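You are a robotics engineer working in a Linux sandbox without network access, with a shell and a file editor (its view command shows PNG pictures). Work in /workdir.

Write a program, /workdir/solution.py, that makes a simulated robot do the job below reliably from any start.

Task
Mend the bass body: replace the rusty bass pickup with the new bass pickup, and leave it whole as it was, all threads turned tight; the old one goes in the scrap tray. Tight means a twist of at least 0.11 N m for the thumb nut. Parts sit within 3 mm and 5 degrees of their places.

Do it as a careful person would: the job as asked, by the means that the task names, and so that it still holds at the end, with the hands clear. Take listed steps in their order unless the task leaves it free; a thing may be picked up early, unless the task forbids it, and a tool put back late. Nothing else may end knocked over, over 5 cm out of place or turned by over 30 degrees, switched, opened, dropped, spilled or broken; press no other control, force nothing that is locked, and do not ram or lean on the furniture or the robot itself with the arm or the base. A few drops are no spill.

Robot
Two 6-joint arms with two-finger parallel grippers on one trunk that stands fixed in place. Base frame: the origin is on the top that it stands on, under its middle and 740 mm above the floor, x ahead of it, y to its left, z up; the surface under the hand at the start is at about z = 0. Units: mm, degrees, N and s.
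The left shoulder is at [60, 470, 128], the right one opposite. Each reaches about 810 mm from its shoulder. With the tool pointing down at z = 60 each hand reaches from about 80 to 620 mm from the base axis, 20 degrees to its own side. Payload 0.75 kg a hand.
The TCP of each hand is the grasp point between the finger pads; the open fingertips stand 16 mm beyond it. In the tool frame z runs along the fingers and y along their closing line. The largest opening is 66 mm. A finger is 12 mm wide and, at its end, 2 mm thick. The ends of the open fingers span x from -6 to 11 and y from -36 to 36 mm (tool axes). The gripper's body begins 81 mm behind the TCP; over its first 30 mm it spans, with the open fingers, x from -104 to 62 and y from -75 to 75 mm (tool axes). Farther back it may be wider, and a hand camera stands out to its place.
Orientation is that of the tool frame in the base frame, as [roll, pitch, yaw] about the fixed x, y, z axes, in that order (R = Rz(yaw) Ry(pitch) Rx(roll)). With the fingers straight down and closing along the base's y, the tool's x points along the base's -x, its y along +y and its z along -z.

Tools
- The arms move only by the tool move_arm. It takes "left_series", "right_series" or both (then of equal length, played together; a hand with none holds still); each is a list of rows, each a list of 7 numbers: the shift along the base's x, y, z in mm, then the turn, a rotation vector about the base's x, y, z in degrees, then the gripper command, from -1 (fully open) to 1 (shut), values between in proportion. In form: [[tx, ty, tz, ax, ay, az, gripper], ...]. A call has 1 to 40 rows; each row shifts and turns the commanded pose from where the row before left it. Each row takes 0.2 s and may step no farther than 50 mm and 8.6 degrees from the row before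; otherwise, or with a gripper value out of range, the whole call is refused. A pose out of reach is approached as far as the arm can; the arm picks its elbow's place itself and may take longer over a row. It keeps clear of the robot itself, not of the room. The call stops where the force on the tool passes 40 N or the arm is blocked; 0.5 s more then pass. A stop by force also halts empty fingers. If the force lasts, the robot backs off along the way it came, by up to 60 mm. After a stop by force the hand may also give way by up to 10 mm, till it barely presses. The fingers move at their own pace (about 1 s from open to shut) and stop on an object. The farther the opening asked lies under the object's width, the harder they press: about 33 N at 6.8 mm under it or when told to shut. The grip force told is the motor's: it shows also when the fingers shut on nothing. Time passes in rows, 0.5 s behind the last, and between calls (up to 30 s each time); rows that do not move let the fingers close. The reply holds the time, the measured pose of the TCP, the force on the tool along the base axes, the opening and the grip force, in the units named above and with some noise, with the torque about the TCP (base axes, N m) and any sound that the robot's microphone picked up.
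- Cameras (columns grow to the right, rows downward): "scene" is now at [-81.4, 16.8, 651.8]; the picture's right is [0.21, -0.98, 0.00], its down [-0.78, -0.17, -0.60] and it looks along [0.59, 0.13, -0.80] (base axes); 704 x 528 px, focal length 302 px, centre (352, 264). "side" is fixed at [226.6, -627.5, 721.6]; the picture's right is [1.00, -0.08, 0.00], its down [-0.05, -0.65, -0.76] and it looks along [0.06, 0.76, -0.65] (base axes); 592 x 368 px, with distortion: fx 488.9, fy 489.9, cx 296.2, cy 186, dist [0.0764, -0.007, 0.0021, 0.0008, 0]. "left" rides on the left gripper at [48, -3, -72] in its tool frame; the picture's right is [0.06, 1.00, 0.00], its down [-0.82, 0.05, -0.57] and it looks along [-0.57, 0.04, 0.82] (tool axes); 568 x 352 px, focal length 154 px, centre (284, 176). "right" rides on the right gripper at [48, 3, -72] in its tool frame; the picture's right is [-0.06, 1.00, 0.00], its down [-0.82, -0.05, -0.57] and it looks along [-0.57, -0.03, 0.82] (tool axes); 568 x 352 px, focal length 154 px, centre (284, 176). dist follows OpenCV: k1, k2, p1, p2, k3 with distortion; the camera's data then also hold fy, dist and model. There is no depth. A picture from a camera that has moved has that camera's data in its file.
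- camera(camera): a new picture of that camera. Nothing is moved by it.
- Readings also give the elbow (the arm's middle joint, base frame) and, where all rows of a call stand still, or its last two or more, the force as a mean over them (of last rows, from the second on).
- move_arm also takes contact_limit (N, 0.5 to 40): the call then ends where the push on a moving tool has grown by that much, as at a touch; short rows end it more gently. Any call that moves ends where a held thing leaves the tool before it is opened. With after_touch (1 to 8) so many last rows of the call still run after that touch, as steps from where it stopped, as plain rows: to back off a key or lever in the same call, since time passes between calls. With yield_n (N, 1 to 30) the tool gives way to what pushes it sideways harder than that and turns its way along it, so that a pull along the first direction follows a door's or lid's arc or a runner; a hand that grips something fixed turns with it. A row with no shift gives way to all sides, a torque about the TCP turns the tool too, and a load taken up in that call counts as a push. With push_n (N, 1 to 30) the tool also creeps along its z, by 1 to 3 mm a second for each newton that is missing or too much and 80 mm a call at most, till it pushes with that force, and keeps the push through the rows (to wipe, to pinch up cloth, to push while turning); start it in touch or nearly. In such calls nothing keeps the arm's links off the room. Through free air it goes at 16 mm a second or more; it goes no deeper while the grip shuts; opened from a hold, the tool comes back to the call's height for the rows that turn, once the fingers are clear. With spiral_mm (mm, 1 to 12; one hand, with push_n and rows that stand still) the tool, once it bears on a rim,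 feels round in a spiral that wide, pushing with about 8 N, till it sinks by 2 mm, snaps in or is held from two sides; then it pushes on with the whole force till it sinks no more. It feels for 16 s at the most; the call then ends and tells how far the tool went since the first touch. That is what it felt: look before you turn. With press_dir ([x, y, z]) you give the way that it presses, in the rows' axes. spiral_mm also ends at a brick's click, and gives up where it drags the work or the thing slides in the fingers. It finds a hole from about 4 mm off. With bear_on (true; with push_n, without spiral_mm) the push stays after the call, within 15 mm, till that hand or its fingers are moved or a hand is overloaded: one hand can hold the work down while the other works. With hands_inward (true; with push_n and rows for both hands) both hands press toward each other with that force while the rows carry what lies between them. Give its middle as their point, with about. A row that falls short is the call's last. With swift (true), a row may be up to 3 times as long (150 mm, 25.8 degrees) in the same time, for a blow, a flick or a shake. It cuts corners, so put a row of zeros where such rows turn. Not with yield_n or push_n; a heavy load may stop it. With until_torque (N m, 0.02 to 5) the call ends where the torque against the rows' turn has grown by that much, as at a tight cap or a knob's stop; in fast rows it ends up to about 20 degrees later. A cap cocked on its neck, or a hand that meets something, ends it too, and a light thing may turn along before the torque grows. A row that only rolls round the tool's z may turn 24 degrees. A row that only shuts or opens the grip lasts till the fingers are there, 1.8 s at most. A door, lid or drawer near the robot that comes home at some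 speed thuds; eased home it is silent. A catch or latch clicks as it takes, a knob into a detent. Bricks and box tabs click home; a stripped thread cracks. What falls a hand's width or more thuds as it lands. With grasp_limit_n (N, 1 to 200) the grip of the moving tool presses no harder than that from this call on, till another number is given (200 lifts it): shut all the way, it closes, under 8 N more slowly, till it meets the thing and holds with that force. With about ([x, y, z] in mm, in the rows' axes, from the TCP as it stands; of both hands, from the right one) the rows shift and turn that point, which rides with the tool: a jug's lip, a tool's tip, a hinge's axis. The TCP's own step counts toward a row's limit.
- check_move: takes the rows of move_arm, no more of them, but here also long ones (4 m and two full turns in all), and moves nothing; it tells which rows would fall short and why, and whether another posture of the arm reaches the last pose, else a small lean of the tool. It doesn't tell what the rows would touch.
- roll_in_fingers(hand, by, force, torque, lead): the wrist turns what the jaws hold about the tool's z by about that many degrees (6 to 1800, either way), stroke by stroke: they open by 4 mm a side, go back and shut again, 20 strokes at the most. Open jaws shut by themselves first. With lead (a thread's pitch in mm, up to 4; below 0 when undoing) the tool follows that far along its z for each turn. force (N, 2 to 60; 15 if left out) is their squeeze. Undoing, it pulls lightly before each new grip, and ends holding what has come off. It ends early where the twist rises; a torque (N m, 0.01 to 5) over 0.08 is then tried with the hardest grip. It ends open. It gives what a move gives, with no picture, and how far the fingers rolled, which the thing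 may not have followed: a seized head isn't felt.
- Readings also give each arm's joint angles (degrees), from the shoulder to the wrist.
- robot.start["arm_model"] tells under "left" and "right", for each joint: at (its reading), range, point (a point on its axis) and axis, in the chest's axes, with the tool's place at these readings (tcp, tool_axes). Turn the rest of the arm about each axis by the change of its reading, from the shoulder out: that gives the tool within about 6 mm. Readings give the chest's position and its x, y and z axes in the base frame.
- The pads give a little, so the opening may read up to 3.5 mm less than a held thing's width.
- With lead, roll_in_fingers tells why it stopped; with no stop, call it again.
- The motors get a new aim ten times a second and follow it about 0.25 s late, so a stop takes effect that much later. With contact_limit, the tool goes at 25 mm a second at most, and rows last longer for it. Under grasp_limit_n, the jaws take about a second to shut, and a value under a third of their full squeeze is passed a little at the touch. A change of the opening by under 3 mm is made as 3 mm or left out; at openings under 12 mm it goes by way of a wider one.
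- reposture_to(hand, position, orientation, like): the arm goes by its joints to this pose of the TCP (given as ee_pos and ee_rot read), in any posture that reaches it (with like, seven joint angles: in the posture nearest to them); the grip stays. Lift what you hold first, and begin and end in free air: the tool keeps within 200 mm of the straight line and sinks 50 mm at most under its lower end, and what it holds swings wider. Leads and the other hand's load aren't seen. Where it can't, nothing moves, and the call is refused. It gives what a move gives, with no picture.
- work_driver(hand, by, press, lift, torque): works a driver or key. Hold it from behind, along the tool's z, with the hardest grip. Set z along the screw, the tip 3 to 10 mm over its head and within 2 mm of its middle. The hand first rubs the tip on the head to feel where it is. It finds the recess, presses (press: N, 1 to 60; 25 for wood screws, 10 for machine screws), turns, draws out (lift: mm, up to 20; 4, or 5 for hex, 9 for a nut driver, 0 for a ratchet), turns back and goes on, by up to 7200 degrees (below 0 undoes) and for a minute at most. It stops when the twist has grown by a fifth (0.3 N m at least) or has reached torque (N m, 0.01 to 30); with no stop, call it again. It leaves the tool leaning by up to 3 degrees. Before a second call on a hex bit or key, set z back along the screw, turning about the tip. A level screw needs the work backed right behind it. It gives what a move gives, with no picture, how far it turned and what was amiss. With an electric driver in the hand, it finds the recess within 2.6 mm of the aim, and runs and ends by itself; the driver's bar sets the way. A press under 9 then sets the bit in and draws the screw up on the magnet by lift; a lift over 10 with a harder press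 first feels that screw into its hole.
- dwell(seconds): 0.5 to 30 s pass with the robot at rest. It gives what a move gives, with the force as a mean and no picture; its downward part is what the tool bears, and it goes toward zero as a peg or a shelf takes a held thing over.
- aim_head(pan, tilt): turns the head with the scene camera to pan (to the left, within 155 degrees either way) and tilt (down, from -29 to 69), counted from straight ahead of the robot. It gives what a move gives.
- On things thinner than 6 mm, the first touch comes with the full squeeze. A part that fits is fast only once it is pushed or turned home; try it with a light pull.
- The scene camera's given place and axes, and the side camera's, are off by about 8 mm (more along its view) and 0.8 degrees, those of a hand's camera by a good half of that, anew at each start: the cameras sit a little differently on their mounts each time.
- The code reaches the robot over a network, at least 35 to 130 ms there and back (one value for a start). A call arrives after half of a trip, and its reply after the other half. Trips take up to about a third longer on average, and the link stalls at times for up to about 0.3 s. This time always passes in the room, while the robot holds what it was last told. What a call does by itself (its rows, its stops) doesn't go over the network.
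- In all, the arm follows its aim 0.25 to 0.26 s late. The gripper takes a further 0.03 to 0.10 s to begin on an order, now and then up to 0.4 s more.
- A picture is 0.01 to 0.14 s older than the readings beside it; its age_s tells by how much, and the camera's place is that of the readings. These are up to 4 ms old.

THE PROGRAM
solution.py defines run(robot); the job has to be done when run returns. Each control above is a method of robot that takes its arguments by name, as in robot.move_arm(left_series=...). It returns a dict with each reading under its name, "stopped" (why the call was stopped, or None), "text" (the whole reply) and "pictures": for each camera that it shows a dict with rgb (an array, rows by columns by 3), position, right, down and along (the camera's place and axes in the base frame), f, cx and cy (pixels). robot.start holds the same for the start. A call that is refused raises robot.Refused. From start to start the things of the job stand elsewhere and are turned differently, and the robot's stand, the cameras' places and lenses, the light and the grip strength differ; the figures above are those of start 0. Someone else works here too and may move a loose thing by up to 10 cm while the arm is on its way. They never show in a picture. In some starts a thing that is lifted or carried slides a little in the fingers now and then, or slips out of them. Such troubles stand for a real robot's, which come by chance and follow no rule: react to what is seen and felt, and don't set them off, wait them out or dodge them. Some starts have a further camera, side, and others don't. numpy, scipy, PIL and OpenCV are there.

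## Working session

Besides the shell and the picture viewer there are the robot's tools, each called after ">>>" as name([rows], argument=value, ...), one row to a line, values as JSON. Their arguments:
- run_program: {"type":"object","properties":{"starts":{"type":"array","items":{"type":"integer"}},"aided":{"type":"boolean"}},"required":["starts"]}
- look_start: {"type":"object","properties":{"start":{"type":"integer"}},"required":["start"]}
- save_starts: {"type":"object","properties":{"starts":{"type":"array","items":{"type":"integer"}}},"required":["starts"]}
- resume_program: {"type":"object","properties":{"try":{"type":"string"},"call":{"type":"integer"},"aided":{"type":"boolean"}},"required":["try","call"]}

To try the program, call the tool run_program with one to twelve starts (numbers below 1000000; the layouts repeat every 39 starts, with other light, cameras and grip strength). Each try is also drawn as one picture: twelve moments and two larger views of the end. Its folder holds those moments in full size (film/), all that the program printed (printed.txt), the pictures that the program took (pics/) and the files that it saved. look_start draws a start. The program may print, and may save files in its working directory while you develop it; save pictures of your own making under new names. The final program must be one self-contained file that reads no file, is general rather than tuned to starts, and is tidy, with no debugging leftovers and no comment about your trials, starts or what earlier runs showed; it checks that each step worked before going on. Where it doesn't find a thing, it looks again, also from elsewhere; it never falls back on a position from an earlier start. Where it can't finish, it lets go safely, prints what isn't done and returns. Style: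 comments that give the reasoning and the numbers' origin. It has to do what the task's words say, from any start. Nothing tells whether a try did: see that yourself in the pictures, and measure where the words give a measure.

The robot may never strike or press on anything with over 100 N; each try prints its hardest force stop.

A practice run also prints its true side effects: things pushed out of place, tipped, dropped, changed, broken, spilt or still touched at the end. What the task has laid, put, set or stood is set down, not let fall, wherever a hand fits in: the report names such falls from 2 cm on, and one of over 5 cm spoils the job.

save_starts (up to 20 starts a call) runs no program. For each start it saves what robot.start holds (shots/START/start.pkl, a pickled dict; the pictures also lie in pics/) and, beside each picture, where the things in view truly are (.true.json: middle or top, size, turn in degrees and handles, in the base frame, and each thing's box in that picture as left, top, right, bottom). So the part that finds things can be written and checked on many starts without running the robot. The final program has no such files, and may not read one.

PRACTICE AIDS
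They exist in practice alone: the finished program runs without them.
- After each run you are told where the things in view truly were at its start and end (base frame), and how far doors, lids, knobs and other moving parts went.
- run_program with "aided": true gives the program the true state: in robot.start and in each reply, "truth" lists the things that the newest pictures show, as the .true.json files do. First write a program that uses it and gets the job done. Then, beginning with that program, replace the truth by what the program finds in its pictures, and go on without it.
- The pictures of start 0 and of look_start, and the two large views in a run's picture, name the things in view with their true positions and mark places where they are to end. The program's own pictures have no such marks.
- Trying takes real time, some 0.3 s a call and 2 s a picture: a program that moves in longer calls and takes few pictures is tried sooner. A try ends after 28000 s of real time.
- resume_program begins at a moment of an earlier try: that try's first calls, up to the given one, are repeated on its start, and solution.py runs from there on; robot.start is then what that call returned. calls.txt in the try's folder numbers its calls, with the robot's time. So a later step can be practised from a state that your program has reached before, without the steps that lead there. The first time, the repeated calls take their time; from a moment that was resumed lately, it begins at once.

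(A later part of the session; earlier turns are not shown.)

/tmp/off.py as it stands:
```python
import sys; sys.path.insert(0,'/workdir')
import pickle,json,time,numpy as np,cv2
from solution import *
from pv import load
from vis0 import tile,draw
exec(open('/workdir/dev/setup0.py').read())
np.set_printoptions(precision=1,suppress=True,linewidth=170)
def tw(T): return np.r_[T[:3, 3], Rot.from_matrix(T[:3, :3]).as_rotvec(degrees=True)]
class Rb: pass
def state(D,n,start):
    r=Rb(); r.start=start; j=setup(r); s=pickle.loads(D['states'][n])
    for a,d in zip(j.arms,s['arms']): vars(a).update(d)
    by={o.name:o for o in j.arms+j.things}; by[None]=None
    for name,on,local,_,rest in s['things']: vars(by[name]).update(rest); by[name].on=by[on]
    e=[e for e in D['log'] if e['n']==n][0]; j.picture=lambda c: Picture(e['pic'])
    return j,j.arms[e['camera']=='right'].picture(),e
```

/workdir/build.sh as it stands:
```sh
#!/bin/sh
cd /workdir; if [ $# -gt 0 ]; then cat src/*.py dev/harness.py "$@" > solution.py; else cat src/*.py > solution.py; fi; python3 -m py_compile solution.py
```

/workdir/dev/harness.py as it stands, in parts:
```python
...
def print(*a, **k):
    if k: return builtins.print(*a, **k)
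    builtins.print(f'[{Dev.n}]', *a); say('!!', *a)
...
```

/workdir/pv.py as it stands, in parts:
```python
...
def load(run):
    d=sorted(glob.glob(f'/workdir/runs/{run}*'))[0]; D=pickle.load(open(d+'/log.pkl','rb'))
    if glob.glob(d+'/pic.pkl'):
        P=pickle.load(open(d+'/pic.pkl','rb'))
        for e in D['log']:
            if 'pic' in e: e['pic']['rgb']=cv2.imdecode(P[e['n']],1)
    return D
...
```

```bash
cd /workdir && cat src/50_cell.py
```

```text
# --------------------------------------------------------------------------
# The cell: where the arms and the things are, as far as the pictures tell
# --------------------------------------------------------------------------

class Cell:
    def __init__(self, robot):
        self.robot, self.heard = robot, ""
        self.body = body = Thing("bass body", BODY, BASS_SIGN)
        self.tray = Thing("scrap tray", TRAY, TRAY_SIGN)
        # The fingertips stay 2 to 5 mm above whatever a part stands on or in.
        self.guard = Thing("pickguard", GUARD, GUARD_SIGN, at(*REST, 5, 90), 11, at(z=BODY_TOP))
        self.knob = Thing("volume knob", KNOB, KNOB_SIGN, at(z=5), 20,
                          at(*SHAFT, GUARD_TOP), (body, at(*KNOB_BAY, BODY_TOP)))
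        self.nuts = [Thing("thumb nut", NUT, NUT_SIGN, at(z=4), 17, at(*stud, GUARD_TOP), (body, at(*bay, BODY_TOP)))
                     for stud, bay in zip(STUDS, NUT_BAYS)]
        self.old = Thing("rusty pickup", PICKUP, OLD_SIGN, at(z=16), 33)
        self.good = Thing("sound pickup", PICKUP + POLES, NEW_SIGN, at(z=16), 33)
        self.new = Thing("new pickup", PICKUP + POLES, NEW_SIGN, at(z=16), 33)
        self.all = [body, self.tray, self.guard, self.knob, *self.nuts, self.old, self.good, self.new]
        self.arms = self.left, self.right = Arm(self, "left"), Arm(self, "right")
        # The variances of both arms' joint offsets (degrees), and of the body's x, y and yaw.
        self.doubt = np.diag(np.r_[[1.2, 1, 1.5, 3, 2, 4] * 2, 12, 12, 4] ** 2.0)

    @property
    def things(self):
        """The things that have been found."""
        return [thing for thing in self.all if thing.local is not None]

    def call(self, control, **arguments):
        try:
            reply = getattr(self.robot, control)(**arguments)
        except self.robot.Refused as refusal:
            raise Mishap(f"{control} was refused: {refusal}") from refusal
        self.heard += " ".join(line for line in reply["text"].splitlines() if line.startswith("heard"))
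        for arm in self.arms:
            arm.take(reply)
        return reply

    def picture(self, camera):
        return Picture(self.robot.camera(camera=camera)["pictures"][camera])

    def overview(self, xy):
        """Turn the head toward a place on the table, and take its picture."""
        eye = self.robot.start["pictures"]["scene"]["position"]
        x, y = np.subtract(xy, eye[:2])
        pan, tilt = np.degrees([np.arctan2(y, x), np.arctan2(eye[2], np.hypot(x, y))])
        self.call("aim_head", pan=float(pan), tilt=float(min(tilt, 66)))
        return self.picture("scene")

    def ground(self, pose):
        """What lies under a pose, and its height there."""
        def within(thing, xy, size):
            return (np.abs(carry(inv(thing.pose), pose[:3, 3])[:2] - xy) < np.divide(size, 2)).all()

        def over(thing):
            return thing.prisms[0].distance(carry(inv(thing.pose), pose[:3, 3])) <= 0

        if within(self.body, POCKET, (60, 62)):
            return self.body, POCKET_FLOOR
        if over(self.body):
            return self.body, GUARD_TOP if self.guard.seated and over(self.guard) else BODY_TOP
        if self.tray in self.things and within(self.tray, (0, 0), (104, 124)):
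            return self.tray, TRAY_FLOOR
        return None, 0.0

    def seat_of(self, thing):
        return self.body.pose @ thing.seat

    def seat(self, thing, height=None):
        """Note that a part is in its seat; a nut may stand at any height on its stud."""
        thing.put(level(self.seat_of(thing), height or thing.seat[2, 3]), self.body, True)

    def lose(self, thing):
        """Note that a part has left the fingers: it has stayed in its seat, or else fallen straight down."""
        if thing.seated:
            self.seat(thing, np.clip(thing.pose[2, 3], thing.seat[2, 3], thing.seat[2, 3] + 5))
        else:
            support, height = self.ground(thing.pose)
            thing.put(level(thing.pose, height), support)

    def look(self, arm):
        """Take a picture with a hand's camera, and learn from the bass in it where that hand is."""
        picture, away = arm.picture(), aside(arm.pose, self.body.pose)
        if away > 240:      # from so far, too little of the bass shows to be trusted
            return picture
        fixed = [self.body] + [thing for thing in self.things if thing.seated and thing.on is self.body]

        def fit(sigma, reaches):
            # A true fit lays 0.6 to 0.95 of the marks on edges. A held pickguard shades the body and
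            # lends it false edges.
            hand = picture.pose @ inv(arm.mount)
            motion, hits = picture.fit_things(fixed, self.things, hand, sigma, reaches)
            picture.sure = share(hits) > (0.72 if arm.load is self.guard else 0.55) and hits.sum() > 50
            if picture.sure:
                self.learn(arm, inv(motion) @ hand)
            return hits

        hits = fit([3, 3, 3, 1, 1, 1], (6, 4, 2, 2)) if arm.has_looked else np.zeros(200)
        if not picture.sure and len(hits) > 100 and share(hits) < (0.35 if arm.load else 0.55):
            # Much of the bass should show and doesn't: it has been moved, or the hand is read far off.
            rough = [8, 8, 8, 3, 3, 4], (20, 14, 9, 6, 4, 2, 2)
            if arm.has_looked:
                self.doubt[12:, 12:] += np.diag([20, 20, 5]) ** 2
            fit(*rough)
            if not picture.sure:
                pose = picture.search(BASS_SIGN, self.body.pose[:2, 3], 0, 130)[0][1]
                picture.pose = self.body.pose @ inv(pose) @ picture.pose
                fit(*rough)
            picture.amiss = not picture.sure and share(hits) < 0.35
        picture.pose = arm.pose @ arm.mount
        return picture

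    def learn(self, arm, seen):
        """Share out how far a hand is seen from where it was reckoned (a Kalman filter).

        The joint offsets explain a hand's error to about 1.5 mm and 0.4 degrees. What is left
        over is kept too, since it holds as long as the hand stays nearby.
        """
        on_body, first = inv(self.body.pose) @ seen, 6 * self.arms.index(arm)
        x, y = seen[:2, 3] - self.body.pose[:2, 3]
        H = np.zeros((6, 15))
        H[:, first:first + 6] = arm.slopes
        H[[0, 1, 0, 1, 5], [12, 13, 14, 14, 14]] = -1, -1, y, -x, -1
        self.doubt += np.diag(np.r_[[0.02] * 12, 0.5, 0.5, 0.15] ** 2)     # the body slides as it is worked on
        gain = self.doubt @ H.T @ inv(H @ self.doubt @ H.T + np.diag([1.5, 1.5, 2, 0.5, 0.5, 0.3]) ** 2)
        change = gain @ apart(seen, arm.modelled)
        self.doubt -= gain @ H @ self.doubt
        self.body.local = nudged(self.body.pose, [*change[12:14], 0, 0, 0, change[14]])
        for each, part in zip(self.arms, (change[:6], change[6:12])):
            each.offsets += part
            each.reckon()
        arm.rest_error, arm.has_looked = apart(self.body.pose @ on_body, arm.modelled), True
        arm.reckon()

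    def refit(self, thing, picture, least=0.55):
        """Correct a thing's pose by its outline; the share of it that fits, or 0 and no change."""
        reaches = 8, 5, 3, 2, 2
        if thing.on in self.arms:
            # Between the jaws it can only slide, and swing about their closing line.
            pivot = thing.on.pose @ at(z=TIP)
            sigma = [0.7, 0.3, 3, 0, 0, 0] if thing.round else [4, 0.5, 3, 1, 5, 0.7]
        elif thing is self.tray:
            pivot, sigma, reaches, least = thing.pose, [10, 10, 3, 1, 1, 5], (22, 14, *reaches), 0.7
        else:
            # Small round parts tell nothing of their depth. For the others, height and tilt take up
            # the camera's error.
            pivot = thing.pose
            sigma = [4, 4, 0.3, 0, 0, 0] if thing.round else [5, 5, 3, 1.5, 1.5, 5]
        motion, hits = picture.fit_things([thing], self.things, pivot, sigma, reaches)
        pose = motion @ thing.pose
        if share(hits) < least or hits.sum() < 13 or abs(pose[2, 3] - thing.pose[2, 3]) > 12:
            return 0.0
        thing.put(pose, thing.on, thing.seated)
        return share(hits)

    def candidates(self, thing, picture, centre, half, least=0.42):
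        """Poses in which `thing` may lie within `half` of `centre`, the likeliest first.

        True parts score 0.5 to 0.9 in a hand's picture, and from 0.4 in the head's coarse one.
        """
        held = [arm.load for arm in self.arms if arm.load]
        others = [t for t in self.things if t not in (thing, self.body, self.guard, self.tray, *held)]
        others, found = [] if thing in (self.tray, self.guard) else others, []
        for floor in (0.0,) if thing is self.tray else (0.0, POCKET_FLOOR, BODY_TOP):
            for score, pose in picture.search(thing.sign, centre, floor, half, held):
                support, height = self.ground(pose)
                height *= support is not thing
                taken = any(aside(pose, t.pose) < min(thing.sign.radius, t.sign.radius, 22) + 8 for t in others)
                if score > least and abs(height - floor) < 5 and not taken:
                    found.append((score - self.distrust(thing, pose), level(pose, height)))
        return [pose for _, pose in sorted(found, key=lambda item: -item[0])]

    def distrust(self, thing, pose):
        return 0.15 * sum(aside(pose, lead) < 15 for lead in thing.false_leads)

    def spot(self, thing, picture, centre, half=130):
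        """Search a hand's picture for a loose thing, and take the place where its outline fits best."""
        last = thing.pose if thing in self.things else None
        poses = self.candidates(thing, picture, centre, half)[:3]
        if thing is self.tray:      # with its far half hidden, its sides are easily mixed up
            poses += [pose @ at(yaw=90) for pose in poses[:1]]
        fits = [(0.5, thing.on, thing.local)]
        for pose in poses + [last] * (last is not None):
            thing.put(pose, None if thing is self.tray else self.ground(pose)[0])
            fit = self.refit(thing, picture) - self.distrust(thing, thing.pose)
            # Of fits that are nearly as good, the one near its last place wins.
            stayed = last is not None and aside(thing.pose, last) < 15
            fits.append((fit + 0.15 * stayed, thing.on, thing.local))
        fit, thing.on, thing.local = max(fits, key=lambda item: item[0])
        return fit > 0.5
```

```bash
cd /workdir && sed -n 1,330p src/60_job.py
```

```text
# --------------------------------------------------------------------------
# Handling: finding, taking, carrying, putting down and fitting in
# --------------------------------------------------------------------------

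# The highest thing on the bass, the knob, ends at 63, and a long move may sag by 16 mm.
CLEAR = 86.0
BENCH = (330, 0)    # the middle of the space that both arms reach


class Hands(Cell):
    def hand_at(self, pose, tips):
        return level(pose, tips + TIP) @ DOWN

    def travel(self, arm, target):
        """Take the hand to a pose above everything."""
        arm.rise_to(CLEAR)
        arm.go(arm.leaned(target), 12 if arm.load else 25)

    def withdraw(self, arm):
        """Out of the other hand's way, and out of the head's view of the bass."""
        self.travel(arm, self.hand_at(at(250, 0.6 * arm.shoulder[1]), 100 if arm.load else 180))

    def oversee(self, arm):
        """To where the hand's camera sees all of the bass."""
        self.travel(arm, self.hand_at(self.body.pose @ at(20, 0.05 * arm.shoulder[1]), 100 if arm.load else 140))

    def handiest(self, arm, poses, grip):
        """Of poses that are as good as each other, the one that leaves the wrist the most roll."""
        return min(poses, key=lambda pose: abs(arm.joints_for(pose @ grip)[ROLL]))

    def find_body(self, scene):
        """Take the bass from a picture of the head, where it scores 0.5 or so if it shows."""
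        score, pose = scene.search(BASS_SIGN, BENCH, 0, 300)[0]
        if score > 0.3:
            self.body.local = pose
            self.doubt[12:, 12:] += np.diag([12, 12, 4]) ** 2
        return score > 0.3

    def look_at_bass(self, arm):
        """Look, and where the bass doesn't show as it should, search for it anew."""
        picture = self.look(arm)
        if not picture.amiss:
            return picture
        self.withdraw(arm)
        self.find_body(self.overview(BENCH))
        self.oversee(arm)
        self.look(arm)
        raise Mishap("the bass body wasn't where it was last seen")

    def places_to_look(self, thing, arm):
        """Where it was last, then what the head sees, then all the table within the arm's reach."""
        if thing in self.things:
            last, half = thing.pose, 160
            yield last
        else:
            last, half = at(300, 0.6 * arm.shoulder[1]), 330
        # The arm hides part of the table from the head, so the head looks twice.
        order = 1 if aside(last, self.body.pose) > 200 else -1
        for step_aside in (self.oversee, self.withdraw)[::order]:
            step_aside(arm)
            yield from self.candidates(thing, self.overview(last[:2, 3]), last[:2, 3], half, 0.35)[:2]
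        stations = [at(x, y * np.sign(arm.shoulder[1])) for x in (160, 310, 460) for y in (-170, 0, 170, 320, 470)]
        yield from sorted(stations, key=lambda station: aside(station, last))

    def find(self, thing, arm):
        """Find a loose thing with a hand's camera, which sees best on its own side of the fingers.

        Returns the picture that shows it.
        """
        for place in self.places_to_look(thing, arm):
            view = arm.leaned(self.hand_at(at(place[0, 3] + 15, place[1, 3]), CLEAR + 9))
            if arm.reaches(view):
                self.travel(arm, view)
                picture = self.look(arm)
                if self.spot(thing, picture, place[:2, 3]):
                    return picture
        raise Trouble(f"the {thing.name} is nowhere to be seen")

    def grip_for(self, thing, arm, wound):
        """The tool's pose in the thing's frame. A thing that looks the same when turned is counted as turned."""
        grip = thing.hold @ at(z=TIP) @ DOWN
        if thing.round:
            pose = at(*thing.pose[:3, 3], yaw_of(self.body.pose))
            thing.put(pose if wound is None else arm.wound_to(wound, pose, grip), thing.on, thing.seated)
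        elif thing is not self.guard and not thing.seated:
            thing.put(self.handiest(arm, [thing.pose, thing.pose @ at(yaw=180)], grip), thing.on)
        # If the arm has to lean to lift the thing, it leans about the closing line from the start.
        lifted = level(thing.pose, CLEAR)
        return inv(lifted) @ arm.leaned(lifted @ grip, (lifted @ grip)[:3, 1])

    def take(self, thing, arm, wound=None):
        """Shut the jaws on a thing. A nut is taken with the wrist `wound` so far, ready for a stroke."""
        if thing.on is arm:
            return
        arm.opening = thing.width + 16
        if not thing.seated:
            self.find(thing, arm)
        grip, above = self.grip_for(thing, arm, wound), thing.height - thing.hold[2, 3] + 10

        def check(needed):
            picture = self.look_at_bass(arm) if thing.on is self.body else self.look(arm)
            if not thing.seated and not self.refit(thing, picture, 0.45) and needed:
                thing.false_leads.append(thing.pose)
                raise Mishap(f"the {thing.name} is no longer where it was seen")

        if aside(thing.pose @ grip, arm.pose) > 25:
            self.travel(arm, at(z=max(above, CLEAR - (thing.pose @ thing.hold)[2, 3])) @ thing.pose @ grip)
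            check(False)
        for _ in range(4):
            arm.go(at(z=above) @ thing.pose @ grip, 10)
            check(True)
            # The open jaws clear the thing by 8 mm; half of that must be left before they go down.
            if aside(at(z=above) @ thing.pose @ grip, arm.pose) < 4:
                break
        else:
            raise Mishap(f"the hand doesn't come to rest over the {thing.name}")
        arm.go(at(z=1) @ thing.pose @ grip, 5)
        check(not thing.round)      # between the fingers, a small part lies in deep shade
        arm.settle(thing.pose @ grip)
        arm.jaws(0)
        if abs(arm.gap - thing.width) > 3.5:
            thing.seated = False
            thing.false_leads.append(thing.pose)
            raise Mishap(f"the jaws missed the {thing.name}")
        if thing is self.new and thing.on is None:
            thing.bay = None, level(thing.pose, 0)
        thing.put(thing.pose, arm, thing.seated)
        thing.local = at(y=-(thing.local @ thing.hold)[1, 3]) @ thing.local     # the jaws centre it
        if thing.round and not thing.seated and aside(thing.pose, self.seat_of(thing)) < 6:
            thing.seated = not arm.comes_up()       # it may be fast after all

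    def let_go(self, thing, support, seated=False):
        """An arm that has lost track of its aim may spring aside, so it opens its jaws wider."""
        arm = thing.on
        thing.put(thing.pose, support, seated)
        arm.jaws(thing.width + (28 if arm.adrift else 16))
        arm.rise_to(thing.pose[2, 3] + thing.height + 12)

    def bring(self, thing, goal):
        """Lift a held thing and carry it level until it is over `goal`."""
        arm, height = thing.on, CLEAR
        if thing.round and min(aside(thing.pose, self.body.pose @ end) for end in (thing.seat, thing.bay[1])) < 15:
            # Between its seat and its bay, nothing is higher than its own stud or shaft.
            height = 10 + (SHAFT_TOP if thing is self.knob else STUD_TOP)
        thing.seated = False
        arm.rise_to(height, 5)
        arm.go(arm.leaned(level(goal, height) @ inv(thing.local)), 12)

    def lower(self, thing, goal):
        """Stand a held thing on `goal`. The last 9 mm go by feel, as it may have slid down in the fingers."""
        arm = thing.on
        arm.go(arm.leaned(arm.before_dip(goal @ inv(thing.local), 9)), 5)
        arm.touch_down(thing.pose[2, 3] - goal[2, 3] - 2)

    def lay(self, thing, support, goal):
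        self.lower(thing, goal)
        self.let_go(thing, support)
        thing.put(level(thing.pose, goal[2, 3]), support)

    def put_by(self, thing):
        """Carry a held part to its bay and leave it there."""
        support, place = thing.bay

        def goal():
            return support.pose @ place if support else place

        self.bring(thing, goal())
        if support:
            self.refit(thing, self.look_at_bass(thing.on))
        self.lay(thing, support, goal())

    def fit_in(self, thing, place, rim, slack, **bounds):
        """Lower a held thing past a rim, until it is within `slack` of `place` on the body.

        It goes down with a few newtons, and feels round only where it is held up. Feeling round
        in a hole drags the body about, so after a search twice the slack is allowed.
        """
        arm, depth = thing.on, place[2, 3]

        def target():
            return arm.before_dip(level(self.body.pose @ place, rim) @ inv(thing.local), 4)

        for _ in range(3):
            arm.go(at(z=4) @ target(), 5)
            self.refit(thing, self.look(arm))
            arm.settle(target(), 0.8, 1.2, about=thing.local[2, 3], slack=2, **bounds)
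            arm.dip(arm.lowest - rim + 3)
            if aside(thing.pose, self.body.pose @ place) < 2:
                break
        searches, push = 0, 5
        while arm.lowest > depth + slack:
            before = arm.lowest
            arm.bear(push)
            if arm.lowest < max(before - 1.2, depth + slack):
                push = 5
            elif arm.force[2] < 6 and push < 11:    # only the joints' friction holds it up
                push += 3
            elif searches and arm.lowest < depth + 2 * slack:
                break
            elif searches == 2:
                self.misfit(thing)
            else:
                arm.feel()
                searches, push = searches + 1, 5
        if aside(thing.pose, self.body.pose @ place) > 6:       # it has sunk beside its place
            self.misfit(thing)

    def misfit(self, thing):
        """A part that twice won't go in may sit askew in the fingers, so it is put by and taken anew."""
        thing.misfits += 1
        if thing.misfits % 2 == 0 and thing.bay:
            self.put_by(thing)
        raise Mishap(f"the {thing.name} didn't go in")

    def leave_seated(self, thing):
        """Let go of a part that has been fitted in, and see that it neither stands proud nor lies askew."""
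        arm = thing.on
        self.let_go(thing, self.body)
        arm.rise_to(CLEAR)
        thing.local = thing.seat
        fit = self.refit(thing, self.look(arm))
        # A part that is caught on a rim or a stud stands 10 mm or more proud there.
        proud = carry(inv(thing.seat) @ thing.local, np.pad(thing.prisms[0].corners, [(0, 0), (0, 1)]))[:, 2].max()
        if not fit or proud > 5 or aside(thing.local, thing.seat) > 3.5:
            raise Mishap(f"the {thing.name} doesn't sit in its place")
        self.seat(thing)

    def attempt(self, arm, step, *arguments):
        """Do a step, and begin it again from what is then seen and felt if it goes amiss."""
        for _ in range(8):
            try:
                return step(*arguments)
            except Mishap as mishap:
                print(f"{mishap}; trying again")
                self.back_off(arm)
        raise Trouble("it went amiss eight times")

    def back_off(self, arm):
        try:
            if arm.load and arm.load.seated:
                self.lose(arm.load)
            if not arm.load:
                arm.jaws(min(max(arm.gap + 10, 32), WIDEST))
            arm.rise_to(CLEAR, 5)
        except Mishap as mishap:
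            print(mishap)

    def free_hand(self, arm):
        """Set down whatever the hand still holds, and take the hand away."""
        self.back_off(arm)
        thing = arm.load
        if thing and thing.bay:
            self.put_by(thing)
        elif thing:
            support, height = self.ground(thing.pose)
            self.lay(thing, support, level(thing.pose, height))
        self.withdraw(arm)


# --------------------------------------------------------------------------
# The job
# --------------------------------------------------------------------------

STROKE = 162.0      # the wrist rolls 170 degrees either way


class Job(Hands):
    def nearer(self, thing):
        return min(self.arms, key=lambda arm: norm(self.seat_of(thing)[:3, 3] - arm.shoulder))

    def other(self, arm):
        return self.arms[arm is self.left]

    def survey(self):
        for arm in self.arms:
            picture = Picture(self.robot.start["pictures"][arm.name])
            for _ in range(4):
                arm.mount = find_mount(picture, arm.read, arm.gap)
                if arm.mount is not None:
                    break
                arm.go(at(x=-30) @ arm.pose @ at(yaw=25))       # the fingers need a lighter ground
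                picture = self.picture(arm.name)
            else:
                raise Trouble(f"the {arm.name} camera doesn't show its fingers")
        scene = Picture(self.robot.start["pictures"]["scene"])
        for _ in range(3):
            if self.find_body(scene) and self.size_up():
                return
            for arm in self.arms:
                self.withdraw(arm)
            scene = self.overview(BENCH)
        raise Trouble("the bass body is nowhere to be seen")

    def size_up(self):
        """Look at the bass with both hands, and tell the rusty pickup from the sound one."""
        for thing in (self.guard, self.knob, *self.nuts):
            self.seat(thing)
        for arm in self.arms[::-1]:
            self.withdraw(self.other(arm))
            self.oversee(arm)
            picture = self.look(arm)
            if not picture.sure:
                return False

        def rust(seat):
            top = picture.from_above((self.body.pose @ seat)[:2, 3], PICKUP_TOP, 12, 2)[1]
            return np.mean(np.log(top[..., 0] + 10) - np.log(top[..., 2] + 10))

        self.good.seat, self.old.seat = sorted((at(*cavity, CAVITY_FLOOR) for cavity in CAVITIES), key=rust)
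        self.new.seat = self.old.seat
        self.seat(self.good)
        self.seat(self.old)
        return True

    def knob_off(self, arm):
        self.take(self.knob, arm)
        if self.knob.seated:
            self.pull_knob(arm, self.other(arm))
        self.put_by(self.knob)

    def pull_knob(self, arm, helper):
        """The pull would lift the body, so the other hand holds it down, leaning out of the way."""
        def post(tips):
            return self.body.pose @ at(-62, -35, tips) @ twist([0, 0, 0, 30, 0, 0]) @ DOWN @ at(z=-TIP)

        helper.opening = 0
        self.travel(helper, post(100))
        try:
```

```bash
cd /workdir && sed -n 330,600p src/60_job.py; cat dev/harness.py dev/drop.py dev/none.py sm.sh tr.sh
```

```text
        try:
            self.look(helper)
            helper.go(post(GUARD_TOP + 8), 8)
            self.look(helper)
            helper.dip(helper.tips - GUARD_TOP + 2)
            start = arm.tips
            for pull in range(8, 36, 4):
                if pull % 8 == 0:
                    helper.bear(16 + pull / 2)
                arm.bear(-pull)
                # A knob that has come off rises with no more than the joints' friction.
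                if arm.tips > start + 5 and arm.force[2] > -11:
                    break
            else:
                arm.bear(0)
                raise Mishap("the volume knob didn't come off")
            self.knob.seated = False
            arm.go(level(self.knob.pose, SHAFT_TOP + 10) @ inv(self.knob.local), 5)
        finally:
            helper.go(post(100), 10)
            self.withdraw(helper)

    def nut_off(self, nut, arm):
        """Undo a nut stroke by stroke; a light pull after each lifts it as soon as it is free."""
        for _ in range(14):     # its 6.4 turns of thread take 8 strokes
            self.take(nut, arm, -STROKE if nut.seated else None)
            if not nut.seated:
                return self.put_by(nut)
            height = nut.pose[2, 3] + PITCH * (STROKE - arm.wound) / 360
            arm.bear(0)
            arm.wind(STROKE)
            if arm.comes_up():
                nut.seated = False
                return self.put_by(nut)
            self.end_stroke(nut, min(height, THREAD_TOP), -STROKE)
        raise Trouble("a thumb nut doesn't come off")

    def end_stroke(self, nut, height, wound):
        """Let go of a nut on its stud, and wind the wrist back above it."""
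        arm = nut.on
        self.let_go(nut, self.body, True)
        self.seat(nut, height)
        arm.wind(wound)

    def free_spot(self):
        """A bare piece of table for the pickguard, near the body and on the right arm's side, if there is one."""
        points, colours, seen = self.overview((150, -200)).from_above((150, -200), 0, 320, 4)
        soft = cv2.GaussianBlur(np.log(colours + 10), (0, 0), 1)
        edges = np.hypot(*np.gradient(soft, axis=(0, 1))).max(-1) > 0.05
        room = np.zeros((81, 81), np.float32)
        turned = curve(GUARD_LINE, 80) @ self.body.pose[:2, :2].T
        cv2.fillPoly(room, [np.int32(turned / 4 + 40.5)], 1)
        clutter = cv2.filter2D(np.float32(edges | ~seen), -1, cv2.dilate(room, np.ones((7, 7))))
        way = norm(points[..., :2] - self.body.pose[:2, 3], axis=2)
        cost = np.where((np.abs(points[..., :2] - (150, -200)) < 150).all(-1), clutter + 0.1 * way, np.inf)
        cell = np.unravel_index(cost.argmin(), cost.shape)
        return at(*points[cell][:2], 0, yaw_of(self.body.pose)), clutter[cell] < 40

    def guard_off(self, arm):
        guard = self.guard
        self.take(guard, arm)
        spot, bare = self.free_spot()
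        self.bring(guard, spot)
        if bare:
            # It rests on the table but stays in the hand, which keeps its place in the fingers known.
            guard.bay = None, spot
            self.lower(guard, spot)
            arm.bear(1)

    def scrap(self, arm):
        old, tray = self.old, self.tray

        def goal():
            options = [level(tray.pose, TRAY_FLOOR) @ at(yaw=yaw) for yaw in (90, -90)]
            return self.handiest(arm, options, inv(old.local))

        def tray_stays():
            before = tray.pose
            if not self.refit(tray, self.look(arm)):
                self.find(tray, arm)
            return aside(before, tray.pose) < 10 and aside(old.pose, tray.pose) < 25

        def lies_in_tray():
            picture = self.find(tray, arm)
            for pose in self.candidates(old, picture, tray.pose[:2, 3], 40):
                if self.ground(pose)[0] is tray and not old.seated:
                    old.put(pose, tray)
                    return True
            return False

        if old.on is not arm and lies_in_tray():    # it may have slipped out of the fingers into it
            return
        self.take(old, arm)
        for _ in range(4):
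            self.bring(old, goal())
            if tray_stays():
                break
        else:
            raise Mishap("the scrap tray doesn't stay under the hand")
        self.lay(old, tray, goal())
        if not lies_in_tray():
            raise Mishap("the rusty pickup isn't in the scrap tray")

    def new_in(self, arm):
        new = self.new
        self.take(new, arm)
        self.bring(new, self.seat_of(new))
        self.refit(new, self.look_at_bass(arm))
        # Half a degree moves its ends by 0.4 mm.
        self.fit_in(new, new.seat, BODY_TOP, 3, lean=1.2, turn=0.6)
        arm.bear(4)
        self.leave_seated(new)

    def guard_on(self, arm):
        guard = self.guard
        self.take(guard, arm)
        # The guard hides the body from the hand's camera, so the hand first looks from beside it.
        self.bring(guard, self.body.pose @ at(x=-110))
        self.refit(guard, self.look_at_bass(arm))
        self.bring(guard, self.body.pose)
        self.fit_in(guard, guard.seat, SHAFT_TOP, 2.5, lean=0.8, turn=0.4)
        arm.bear(3)
        self.leave_seated(guard)

    def nut_on(self, nut, arm):
        if not nut.seated:
            self.take(nut, arm)
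        if not nut.seated:
            self.start_thread(nut, arm)
        for _ in range(14):
            self.take(nut, arm, STROKE)
            height = max(nut.pose[2, 3] - PITCH * (STROKE + arm.wound) / 360, GUARD_TOP)
            arm.bear(1)
            felt = arm.wind(-STROKE, 12, until_torque=0.1) and self.tighten(arm)
            if felt:
                self.let_go(nut, self.body, True)
                self.seat(nut, height)
                if height > GUARD_TOP + 2:      # tight with three strokes still to go: it sits crooked
                    self.nut_off(nut, arm)
                    raise Mishap("a thumb nut bound before it was down")
                self.seat(nut)
                return print(f"thumb nut tightened with {felt:.2f} N m")
            arm.bear(0)
            self.end_stroke(nut, height, STROKE)
        raise Trouble("a thumb nut doesn't get tight")

    def start_thread(self, nut, arm):
        """Set a held nut on its stud and give it one stroke, after which it must bear a pull."""
        arm.rise_to(STUD_TOP + 10, 5)
        arm.wind(STROKE)        # the hand sinks as its camera swings round, so this is done off the stud
        place = inv(self.body.pose) @ arm.wound_to(STROKE, self.seat_of(nut), inv(nut.local))
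        self.bring(nut, self.body.pose @ place)
        self.refit(nut, self.look_at_bass(arm))
        self.fit_in(nut, level(place, THREAD_TOP), STUD_TOP, 1.3, turn=4)
        arm.bear(5)
        nut.seated = True
        arm.wind(-STROKE)
        if arm.comes_up():
            nut.seated = False
            self.misfit(nut)
        self.end_stroke(nut, THREAD_TOP - PITCH * 2 * STROKE / 360, STROKE)

    def tighten(self, arm):
        """Turn on in small steps until the twist is twice the 0.11 N m asked for; None if it isn't.

        The twist grows by 0.0125 N m a degree, its reading is off by up to 0.06, and the fingers
        slip at about 0.4. The jaws must open with the twist still on, or they would undo it.
        """
        felt = [0.0]
        while len(felt) < 16 and arm.wound > -STROKE - 2 and arm.gap > arm.load.width - 2:
            arm.roll(-4)
            felt.append(arm.torque)
            if np.mean(felt[-2:]) > 0.24 or (len(felt) > 6 and np.mean(felt[-5:]) > 0.18):
                return np.mean(felt[-2:])
        return None

    def knob_on(self, arm):
        knob = self.knob
        if not knob.seated:
            self.take(knob, arm)
            if knob.seated:     # it bore a pull, so it is home
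                return self.let_go(knob, self.body, True)
            self.heard = ""
            self.bring(knob, self.seat_of(knob))
            self.refit(knob, self.look_at_bass(arm))
            # It slips on freely but for the last 2 mm. A hard push before that would tip it over.
            self.fit_in(knob, at(z=2) @ knob.seat, SHAFT_TOP - 1, 3)
            knob.seated = True
            for push in (8, 12, 16):        # from 20 N on, it would slide and turn in the fingers
                if "snap" not in self.heard:
                    arm.bear(push)
            arm.bear(2)
            self.let_go(knob, self.body, True)
            self.seat(knob)
        if "snap" not in self.heard:
            self.press_knob(arm)

    def press_knob(self, arm):
        """A knob that needs more than the grip can pass on is pressed home with the shut fingertips."""
        top = GUARD_TOP + 22
        self.travel(arm, self.hand_at(self.knob.pose, top + 15))
        arm.jaws(0)
        self.look_at_bass(arm)
        arm.settle(arm.before_dip(self.hand_at(self.knob.pose, top) @ at(x=-2.5), 5), slack=2)
        arm.touch_down(arm.tips - top)
        for push in range(12, 40, 3):
            if "snap" in self.heard or abs(arm.tips - top) > 4:
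                break
            arm.bear(push)
        arm.rise_to(CLEAR)
        if "snap" not in self.heard:
            self.knob.seated = False
            raise Mishap("the volume knob didn't snap home")

    def steps(self):
        """The steps in their order: what each is called, what does it, and with what; the arm comes last."""
        return [("take the volume knob off", self.knob_off, self.nearer(self.knob)),
                *[("take a thumb nut off", self.nut_off, nut, self.nearer(nut)) for nut in self.nuts],
                ("lift the pickguard off", self.guard_off, self.right),
                ("put the rusty pickup in the scrap tray", self.scrap, self.left),
                ("put the new pickup in", self.new_in, self.left),
                ("put the pickguard back", self.guard_on, self.right),
                *[("screw a thumb nut tight", self.nut_on, nut, self.nearer(nut)) for nut in self.nuts[::-1]],
                ("press the volume knob on", self.knob_on, self.nearer(self.knob))]

    def work(self):
        while self.to_do:
            _, step, *arguments = self.to_do[0]
            other = self.other(arguments[-1])
            if not other.load and aside(other.pose, self.body.pose) < 230:
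                self.attempt(other, self.withdraw, other)
            self.attempt(arguments[-1], step, *arguments)
            self.to_do.pop(0)


def run(robot):
    job = Job(robot)
    job.to_do = [("change the pickup",)]
    try:
        job.survey()
        job.to_do = job.steps()
        job.work()
        print("The bass has its new pickup and is whole again.")
    except Exception as trouble:    # whatever it is, nothing may be left hanging in a hand
        print(f"Stopped: {trouble}. Not done: " + "; ".join(step[0] for step in job.to_do))
    for arm in job.arms:
        try:
            job.attempt(arm, job.free_hand, arm)
        except Trouble:
            print(f"The {arm.name} hand couldn't be taken clear.")

# ---- DEV HARNESS ----
import traceback, pickle, os, sys, glob, builtins
np.set_printoptions(precision=1, suppress=True, linewidth=200)
class Dev:
    n = 0; log = []; states = {}; truth = None; out = None; t = 0
def say(*a): print(*a, file=Dev.out, flush=True)
def tw(T): return np.r_[T[:3, 3], Rot.from_matrix(T[:3, :3]).as_rotvec(degrees=True)]
def fm(v, d=1): return ' '.join(f'{x:.{d}f}'.replace('-0.0', '0.0') for x in v)
def tipstr(job, arm):
    B = inv(job.body.pose) if job.body.local is not None else np.eye(4)
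    T = B @ (arm.load.pose if arm.load else arm.pose @ at(z=TIP) @ DOWN)
    return f"{'*' if arm.load else ''}[{fm(T[:3, 3])}|{fm(np.r_[np.degrees(T[:2, 2]), yaw_of(T)])}]"
SKIP = ('left_', 'right_', 'chest', 'head pan', 't:', 'left joints', 'right joints')
_call, _picture, _look, _refit, _cand, _ft, _attempt = Cell.call, Cell.picture, Cell.look, Cell.refit, Cell.candidates, Picture.fit_things, Hands.attempt
def snapshot(job):
    objs = list(job.arms) + job.all; ref = lambda o: None if o is None else objs.index(o)
    return dict(arms=[{k: v for k, v in vars(a).items() if k != 'cell'} for a in job.arms],
                job={k: v for k, v in vars(job).items() if k in ('doubt', 'heard')},
                things=[(ref(t.on), t.local, t.seated) for t in job.all],
                more=[(t.seat, t.bay and (ref(t.bay[0]), t.bay[1]), t.false_leads, t.misfits) for t in job.all], left=len(getattr(job, 'to_do', [])))
def unpack(job, s):
    objs = list(job.arms) + job.all; vars(job).update(s['job'])
    for a, d in zip(job.arms, s['arms']): vars(a).update(d)
    for t, (on, t.local, t.seated) in zip(job.all, s['things']): t.on = None if on is None else objs[on]
    for t, (t.seat, bay, t.false_leads, t.misfits) in zip(job.all, s.get('more', [])): t.bay = bay and (None if bay[0] is None else objs[bay[0]], bay[1])
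    if 'left' in s and job.body.local is not None: job.to_do = job.steps()[10 - s['left']:]
def who():
    f = [f.name for f in traceback.extract_stack()[:-2] if f.name not in ('play', 'move', 'aim_at', 'dlook', '<genexpr>')]
    return '.'.join(f[-2:])
def dcall(self, control, **a):
    Dev.states[Dev.n] = pickle.dumps(snapshot(self))
    hook = globals().get('hook')
    r = hook(self, control, a) if hook else None
    if r is None: r = _call(self, control, **a)
    Dev.n += 1; Dev.t = r['t']
    h = a.get('hand') or ('left' if 'left_series' in a else 'right'); arm = self.arms[h == 'right']
    extra = ' | '.join(l for l in r['text'].split('\n') if not l.startswith(SKIP)).replace('; the commanded pose is now the measured one', '!')
    say(f"{Dev.n} {h[0].upper()} {who()} {tipstr(self, arm)} F[{fm(arm.force, 0)}] M{arm.torque} g{arm.gap} {extra}")
    Dev.log.append(dict(n=Dev.n, control=control, a=a, r={k: v for k, v in r.items() if k != 'pictures'}))
    return r
def dpicture(self, camera):
    Dev.states[Dev.n] = pickle.dumps(snapshot(self))
    r = self.robot.camera(camera=camera); Dev.n += 1; Dev.truth = r.get('truth')
    Dev.log.append(dict(n=Dev.n, control='camera', camera=camera, pic=dict(r['pictures'][camera]), truth=Dev.truth))
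    return Picture(r['pictures'][camera])
def dlook(self, arm):
    Dev.hits = ''; before = inv(self.body.pose) @ arm.pose @ at(z=TIP); p = _look(self, arm)
    say(f"{Dev.n}   look [{fm(apart(inv(self.body.pose) @ arm.pose @ at(z=TIP), before))}]{Dev.hits} {'' if p.sure else 'UNSURE'}")
    return p
def dft(self, things, *a, **k):
    m, h = _ft(self, things, *a, **k); Dev.hits += f' {h.sum()}/{len(h)}'
    return m, h
def drefit(self, thing, picture, *a):
    Dev.hits = ''; before = thing.pose; ok = _refit(self, thing, picture, *a)
    say(f"{Dev.n}   refit {thing.name} [{fm(apart(thing.pose, before))}]{Dev.hits} {'' if ok else 'FAILED'}")
    return ok
def dcand(self, thing, *a, **k):
    c = _cand(self, thing, *a, **k); say(f"{Dev.n}   cand {thing.name}", *[f'[{fm(p[:3, 3], 0)} {yaw_of(p):.0f}]' for p in c[:4]]); return c
def dattempt(self, arm, step, *a):
    say('==', Dev.n, f'({10 - len(self.to_do)},', step.__name__)
    try: return _attempt(self, arm, step, *a)
    except Exception: say(traceback.format_exc()); raise
def print(*a, **k):
    if k: return builtins.print(*a, **k)
    builtins.print(f'[{Dev.n}]', *a); say('!!', *a)
Dev.hits = ''; Dev.marks = []
Cell.call, Cell.picture, Cell.look, Cell.refit, Cell.candidates, Picture.fit_things, Hands.attempt = dcall, dpicture, dlook, drefit, dcand, dft, dattempt
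def restore(job, run, n):
    D = pickle.load(open(sorted(glob.glob(f'/workdir/runs/{run}*'))[0] + '/log.pkl', 'rb'))
    unpack(job, pickle.loads(D['states'][n])); Dev.n = n
    job.robot.start.setdefault('pictures', {})['scene'] = D['start']['pictures']['scene']
    for a in job.arms: a.take(job.robot.start)
_run, _init = run, Cell.__init__
def dinit(self, robot): _init(self, robot); Dev.job = self
Cell.__init__ = dinit
def run(robot):
    Dev.out = open('trace.txt', 'w'); Dev.n = 0; Dev.log = []; Dev.states = {}; Dev.marks = []
    try:
        if 'exp' in globals(): j = Job(robot); exp(j, *j.arms)
        else: _run(robot)
    except Exception as e:
        say(traceback.format_exc()); print('CRASH', repr(e))
    finally:
        Dev.states[Dev.n] = pickle.dumps(snapshot(Dev.job)); None
        pickle.dump({e['n']: cv2.imencode('.png', e['pic'].pop('rgb'))[1] for e in Dev.log if 'pic' in e}, open('pic.pkl', 'wb'))
        pickle.dump(dict(log=Dev.log, states=Dev.states, start=robot.start), open('log.pkl', 'wb'))

import random
DROP_STEPS, DROP_P = range(10), 0.5
plan = {}
def hook(job, control, a):
    if control != 'move_arm': return None
    if Dev.n < 3: plan.clear()
    name = 'left' if 'left_series' in a else 'right'; arm = job.arms[name == 'right']; t = arm.load
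    step = 10 - len(job.to_do); st = [f.name for f in traceback.extract_stack()]
    if not t or t.seated or 'bring' not in st or step not in DROP_STEPS: return None
    if step not in plan: plan[step] = random.choice(['rise', 'go', 'go']) if random.random() < DROP_P else None
    if plan[step] != ('rise' if 'rise_to' in st else 'go'):
        if plan[step] == 'rise': plan[step] = 'go'
        else: return None
    plan[step] = None
    rows = a[name + '_series']; k = random.randint(max(1, len(rows) // 2 if 'rise_to' in st else 1), max(1, len(rows) - 2))
    o = 1 - 2 * (t.width + 10) / 66
    _call(job, control, **{name + '_series': rows[:k]}); Dev.n += 1
    r = dict(_call(job, control, **{name + '_series': [[0] * 6 + [o]] * 5 + [[0] * 6 + [1]] * 6}))
    r['stopped'] = 'the held thing left the tool'; print('DROP', t.name, 'at', fm((inv(job.body.pose) @ t.pose)[:3, 3], 0))
    return r

#!/bin/sh
# sm.sh RUN : printed + warnings per start
for d in /workdir/runs/$1_start*; do echo "## $(basename $d) calls $(grep -cE '^[0-9]+ [LR] ' $d/trace.txt) feel $(grep -c 'fit_in.feel' $d/trace.txt) timeouts $(grep -c 'feel.aim_at\|feel.feel\|force on the tool changed' $d/trace.txt) unsure $(grep -c UNSURE $d/trace.txt)"; sed 's/thumb nut tightened with/T/; s/; trying again//; s/The bass has its new pickup and is whole again/OK/' $d/printed.txt | tr '\n' ' ' | cut -c1-${2:-700}; echo; done
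#!/bin/sh
# tr.sh RUN_startS from to [width] [grep]
awk -v a=$2 -v b=$3 '{ if ($1+0>0) n=$1; else if ($1=="==") n=$2 } n>=a && n<=b' /workdir/runs/$1/trace.txt | sed 's/stopped in row/row/; s/the right tool went since the first touch/went/; s/the left tool went since the first touch/went/; s/ (left hand)//; s/ (right hand)//; s/row .: it sank and bears again, or is held from two sides/SANK/; s/ M-\?0\.0[0-9]* / /; s/\[0.0 0.0 0.0 0.0 0.0 0.0\]/[]/; s/ 0.0 0.0 0.0\]/]/' | grep -E "${5:-.}" | cut -c1-${4:-150}
```

```bash
cd /workdir && ./build.sh && ls runs | tail -20 && cat runs/034_start30/printed.txt | cut -c1-200 && python3 tb.py 034_start30 "new bass pickup" | head -30; cat off.py pv.py tb.py
```

```text
031_start6
031_start8
031_start9
032_start14
033_start15
033_start16
033_start17
033_start18
033_start19
033_start20
033_start21
033_start22
033_start23
033_start24
034_start26
034_start27
034_start28
034_start29
034_start30
034_start31
[139] DROP thumb nut at 71 124 60
[140] the thumb nut slipped out of the fingers; trying again
[256] DROP thumb nut at 56 -123 63
[257] the thumb nut slipped out of the fingers; trying again
[293] DROP pickguard at -210 -112 87
[294] the pickguard slipped out of the fingers; trying again
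[326] DROP rusty pickup at 50 246 87
[327] the rusty pickup slipped out of the fingers; trying again
[344] the new pickup is no longer where it was seen; trying again
[374] DROP new pickup at -88 557 59
[375] the new pickup slipped out of the fingers; trying again
[380] the left arm stopped in row 8 (left hand): the force on the tool passed its limit at 44 N (the readings are from after the stop); the commanded pose is now the measured one; trying again
[385] the left arm stopped in row 6 (left hand): the force on the tool passed its limit at 63 N (the readings are from after the stop); the commanded pose is now the measured one; trying again
[390] the left arm stopped in row 6 (left hand): the force on the tool passed its limit at 57 N (the readings are from after the stop); the commanded pose is now the measured one; trying again
[395] the left arm stopped in row 6 (left hand): the force on the tool passed its limit at 46 N (the readings are from after the stop); the commanded pose is now the measured one; trying again
[400] the left arm stopped in row 6 (left hand): the force on the tool passed its limit at 46 N (the readings are from after the stop); the commanded pose is now the measured one; trying again
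[405] the left arm stopped in row 6 (left hand): the force on the tool passed its limit at 56 N (the readings are from after the stop); the commanded pose is now the measured one; trying again
[407] Stopped: it went amiss eight times. Not done: put the new pickup in; put the pickguard back; screw a thumb nut tight; screw a thumb nut tight; press the volume knob on

"""offline: rebuild job state + picture n of a run.  j,arm,P = state('024_start0',310)"""
import sys; sys.path.insert(0,'/workdir')
import pickle,glob,numpy as np,cv2
import solution as S
from solution import *
from vis0 import tile
import pv
Dev.out=sys.stdout
_c={}
def load(run):
    if run not in _c: _c[run]=pv.load(run)
    return _c[run]
class Rb: pass
def state(run,n):
    D=load(run); r=Rb(); r.start=D['start']; j=Job(r)
    e=[e for e in D['log'] if e['n']==n][0]
    unpack(j,pickle.loads(D['states'][n-1])); Dev.n=n
    r.camera=lambda camera: dict(pictures={camera:e['pic']},truth=e.get('truth'))
    if e['camera']=='scene': return j,None,j.picture('scene')
    arm=j.arms[e['camera']=='right']
    return j,arm,j.look(arm)
def show(j,P,things=None,scale=2,box=None):
    im=cv2.resize(np.uint8(P.rgb),None,fx=scale,fy=scale,interpolation=cv2.INTER_CUBIC)
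    pts,_,_=P.outline(things or j.things,j.things,np.eye(4))
    for u,v in (P.project(pts)+.5)*scale: cv2.circle(im,(int(u),int(v)),1,(0,255,0),-1)
    if box: im=im[int(box[1]*scale):int(box[3]*scale),int(box[0]*scale):int(box[2]*scale)]
    return np.ascontiguousarray(im)
import pickle,sys,glob,numpy as np,cv2
from vis0 import tile
def load(run):
    d=sorted(glob.glob(f'/workdir/runs/{run}*'))[0]; D=pickle.load(open(d+'/log.pkl','rb'))
    if glob.glob(d+'/pic.pkl'):
        P=pickle.load(open(d+'/pic.pkl','rb'))
        for e in D['log']:
            if 'pic' in e: e['pic']['rgb']=cv2.imdecode(P[e['n']],1)
    return D
if __name__=='__main__':
    D=load(sys.argv[1]); P={e['n']:e for e in D['log'] if e['control']=='camera'}
    sc=float(sys.argv[3]) if len(sys.argv)>3 else 1.4
    box=eval(sys.argv[4]) if len(sys.argv)>4 else (0,0,9999,9999)
    ims=[]
    for n in eval(sys.argv[2]+','):
        im=cv2.resize(np.ascontiguousarray(P[n]['pic']['rgb'][box[1]:box[3],box[0]:box[2]]),None,fx=sc,fy=sc,interpolation=cv2.INTER_CUBIC)
        cv2.putText(im,str(n),(4,16),0,.6,(255,255,0),2); ims.append(im)
    tile(ims,max(1,min(len(ims),1700//ims[0].shape[1])),'v/a.png')
import pickle,sys,glob
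D=pickle.load(open(glob.glob(f'/workdir/runs/{sys.argv[1]}*')[0]+'/log.pkl','rb')); name=sys.argv[2] if len(sys.argv)>2 else 'bass body'
last=None
for e in D['log']:
    tr=e.get('truth') if e['control']=='camera' else e['r'].get('truth')
    k=sorted((tuple(int(v) for v in t['centre']),int(t['yaw']),int(t['tilt'])) for t in tr or [] if t['name']==name)
    if k and k!=last: print(e['n'],*k,end='; '); last=k
print()
```

```bash
cd /workdir && python3 - <<'E'
import json,glob,collections
import numpy as np
names=collections.defaultdict(list)
for s in range(39):
    th={}
    for f in glob.glob(f'shots/{s}/pics/*.true.json'):
        d=json.load(open(f))
        for t in (d if isinstance(d,list) else d.get('things',d)):
            th[t['name']]=t
    if s==0: print(list(th.values())[0])
    def pos(t): 
        return t.get('middle') or t.get('top')
    new=[t for n,t in th.items() if 'new' in n]
    out=[]
    for n,t in th.items():
        if any(k in n for k in ('thumb','volume','pickguard','rusty','bass pickup')) and 'new' not in n: continue
        out.append(f"{n}{np.round(pos(t)).astype(int).tolist()}{'s'+str(np.round(t['size']).astype(int).tolist()) if 'size' in t and 'new' not in n and 'tray' not in n and 'body' not in n else ''}".replace(' ',''))
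    print(s,' '.join(out))
E
```

```text
{'name': 'bass pickguard', 'centre': [326.0, -40.0, 49.0], 'size': [224.0, 197.0, 18.0], 'yaw': -90.0, 'tilt': 0, 'foot_top_z': [40.0, 58.0], 'box': [38, 36, 213, 162]}AttributeError: 'NoneType' object has no attribute 'rint'

The above exception was the direct cause of the following exception:

Traceback (most recent call last):
  File "<stdin>", line 17, in <module>
TypeError: loop of ufunc does not support argument 0 of type NoneType which has no callable rint method
```

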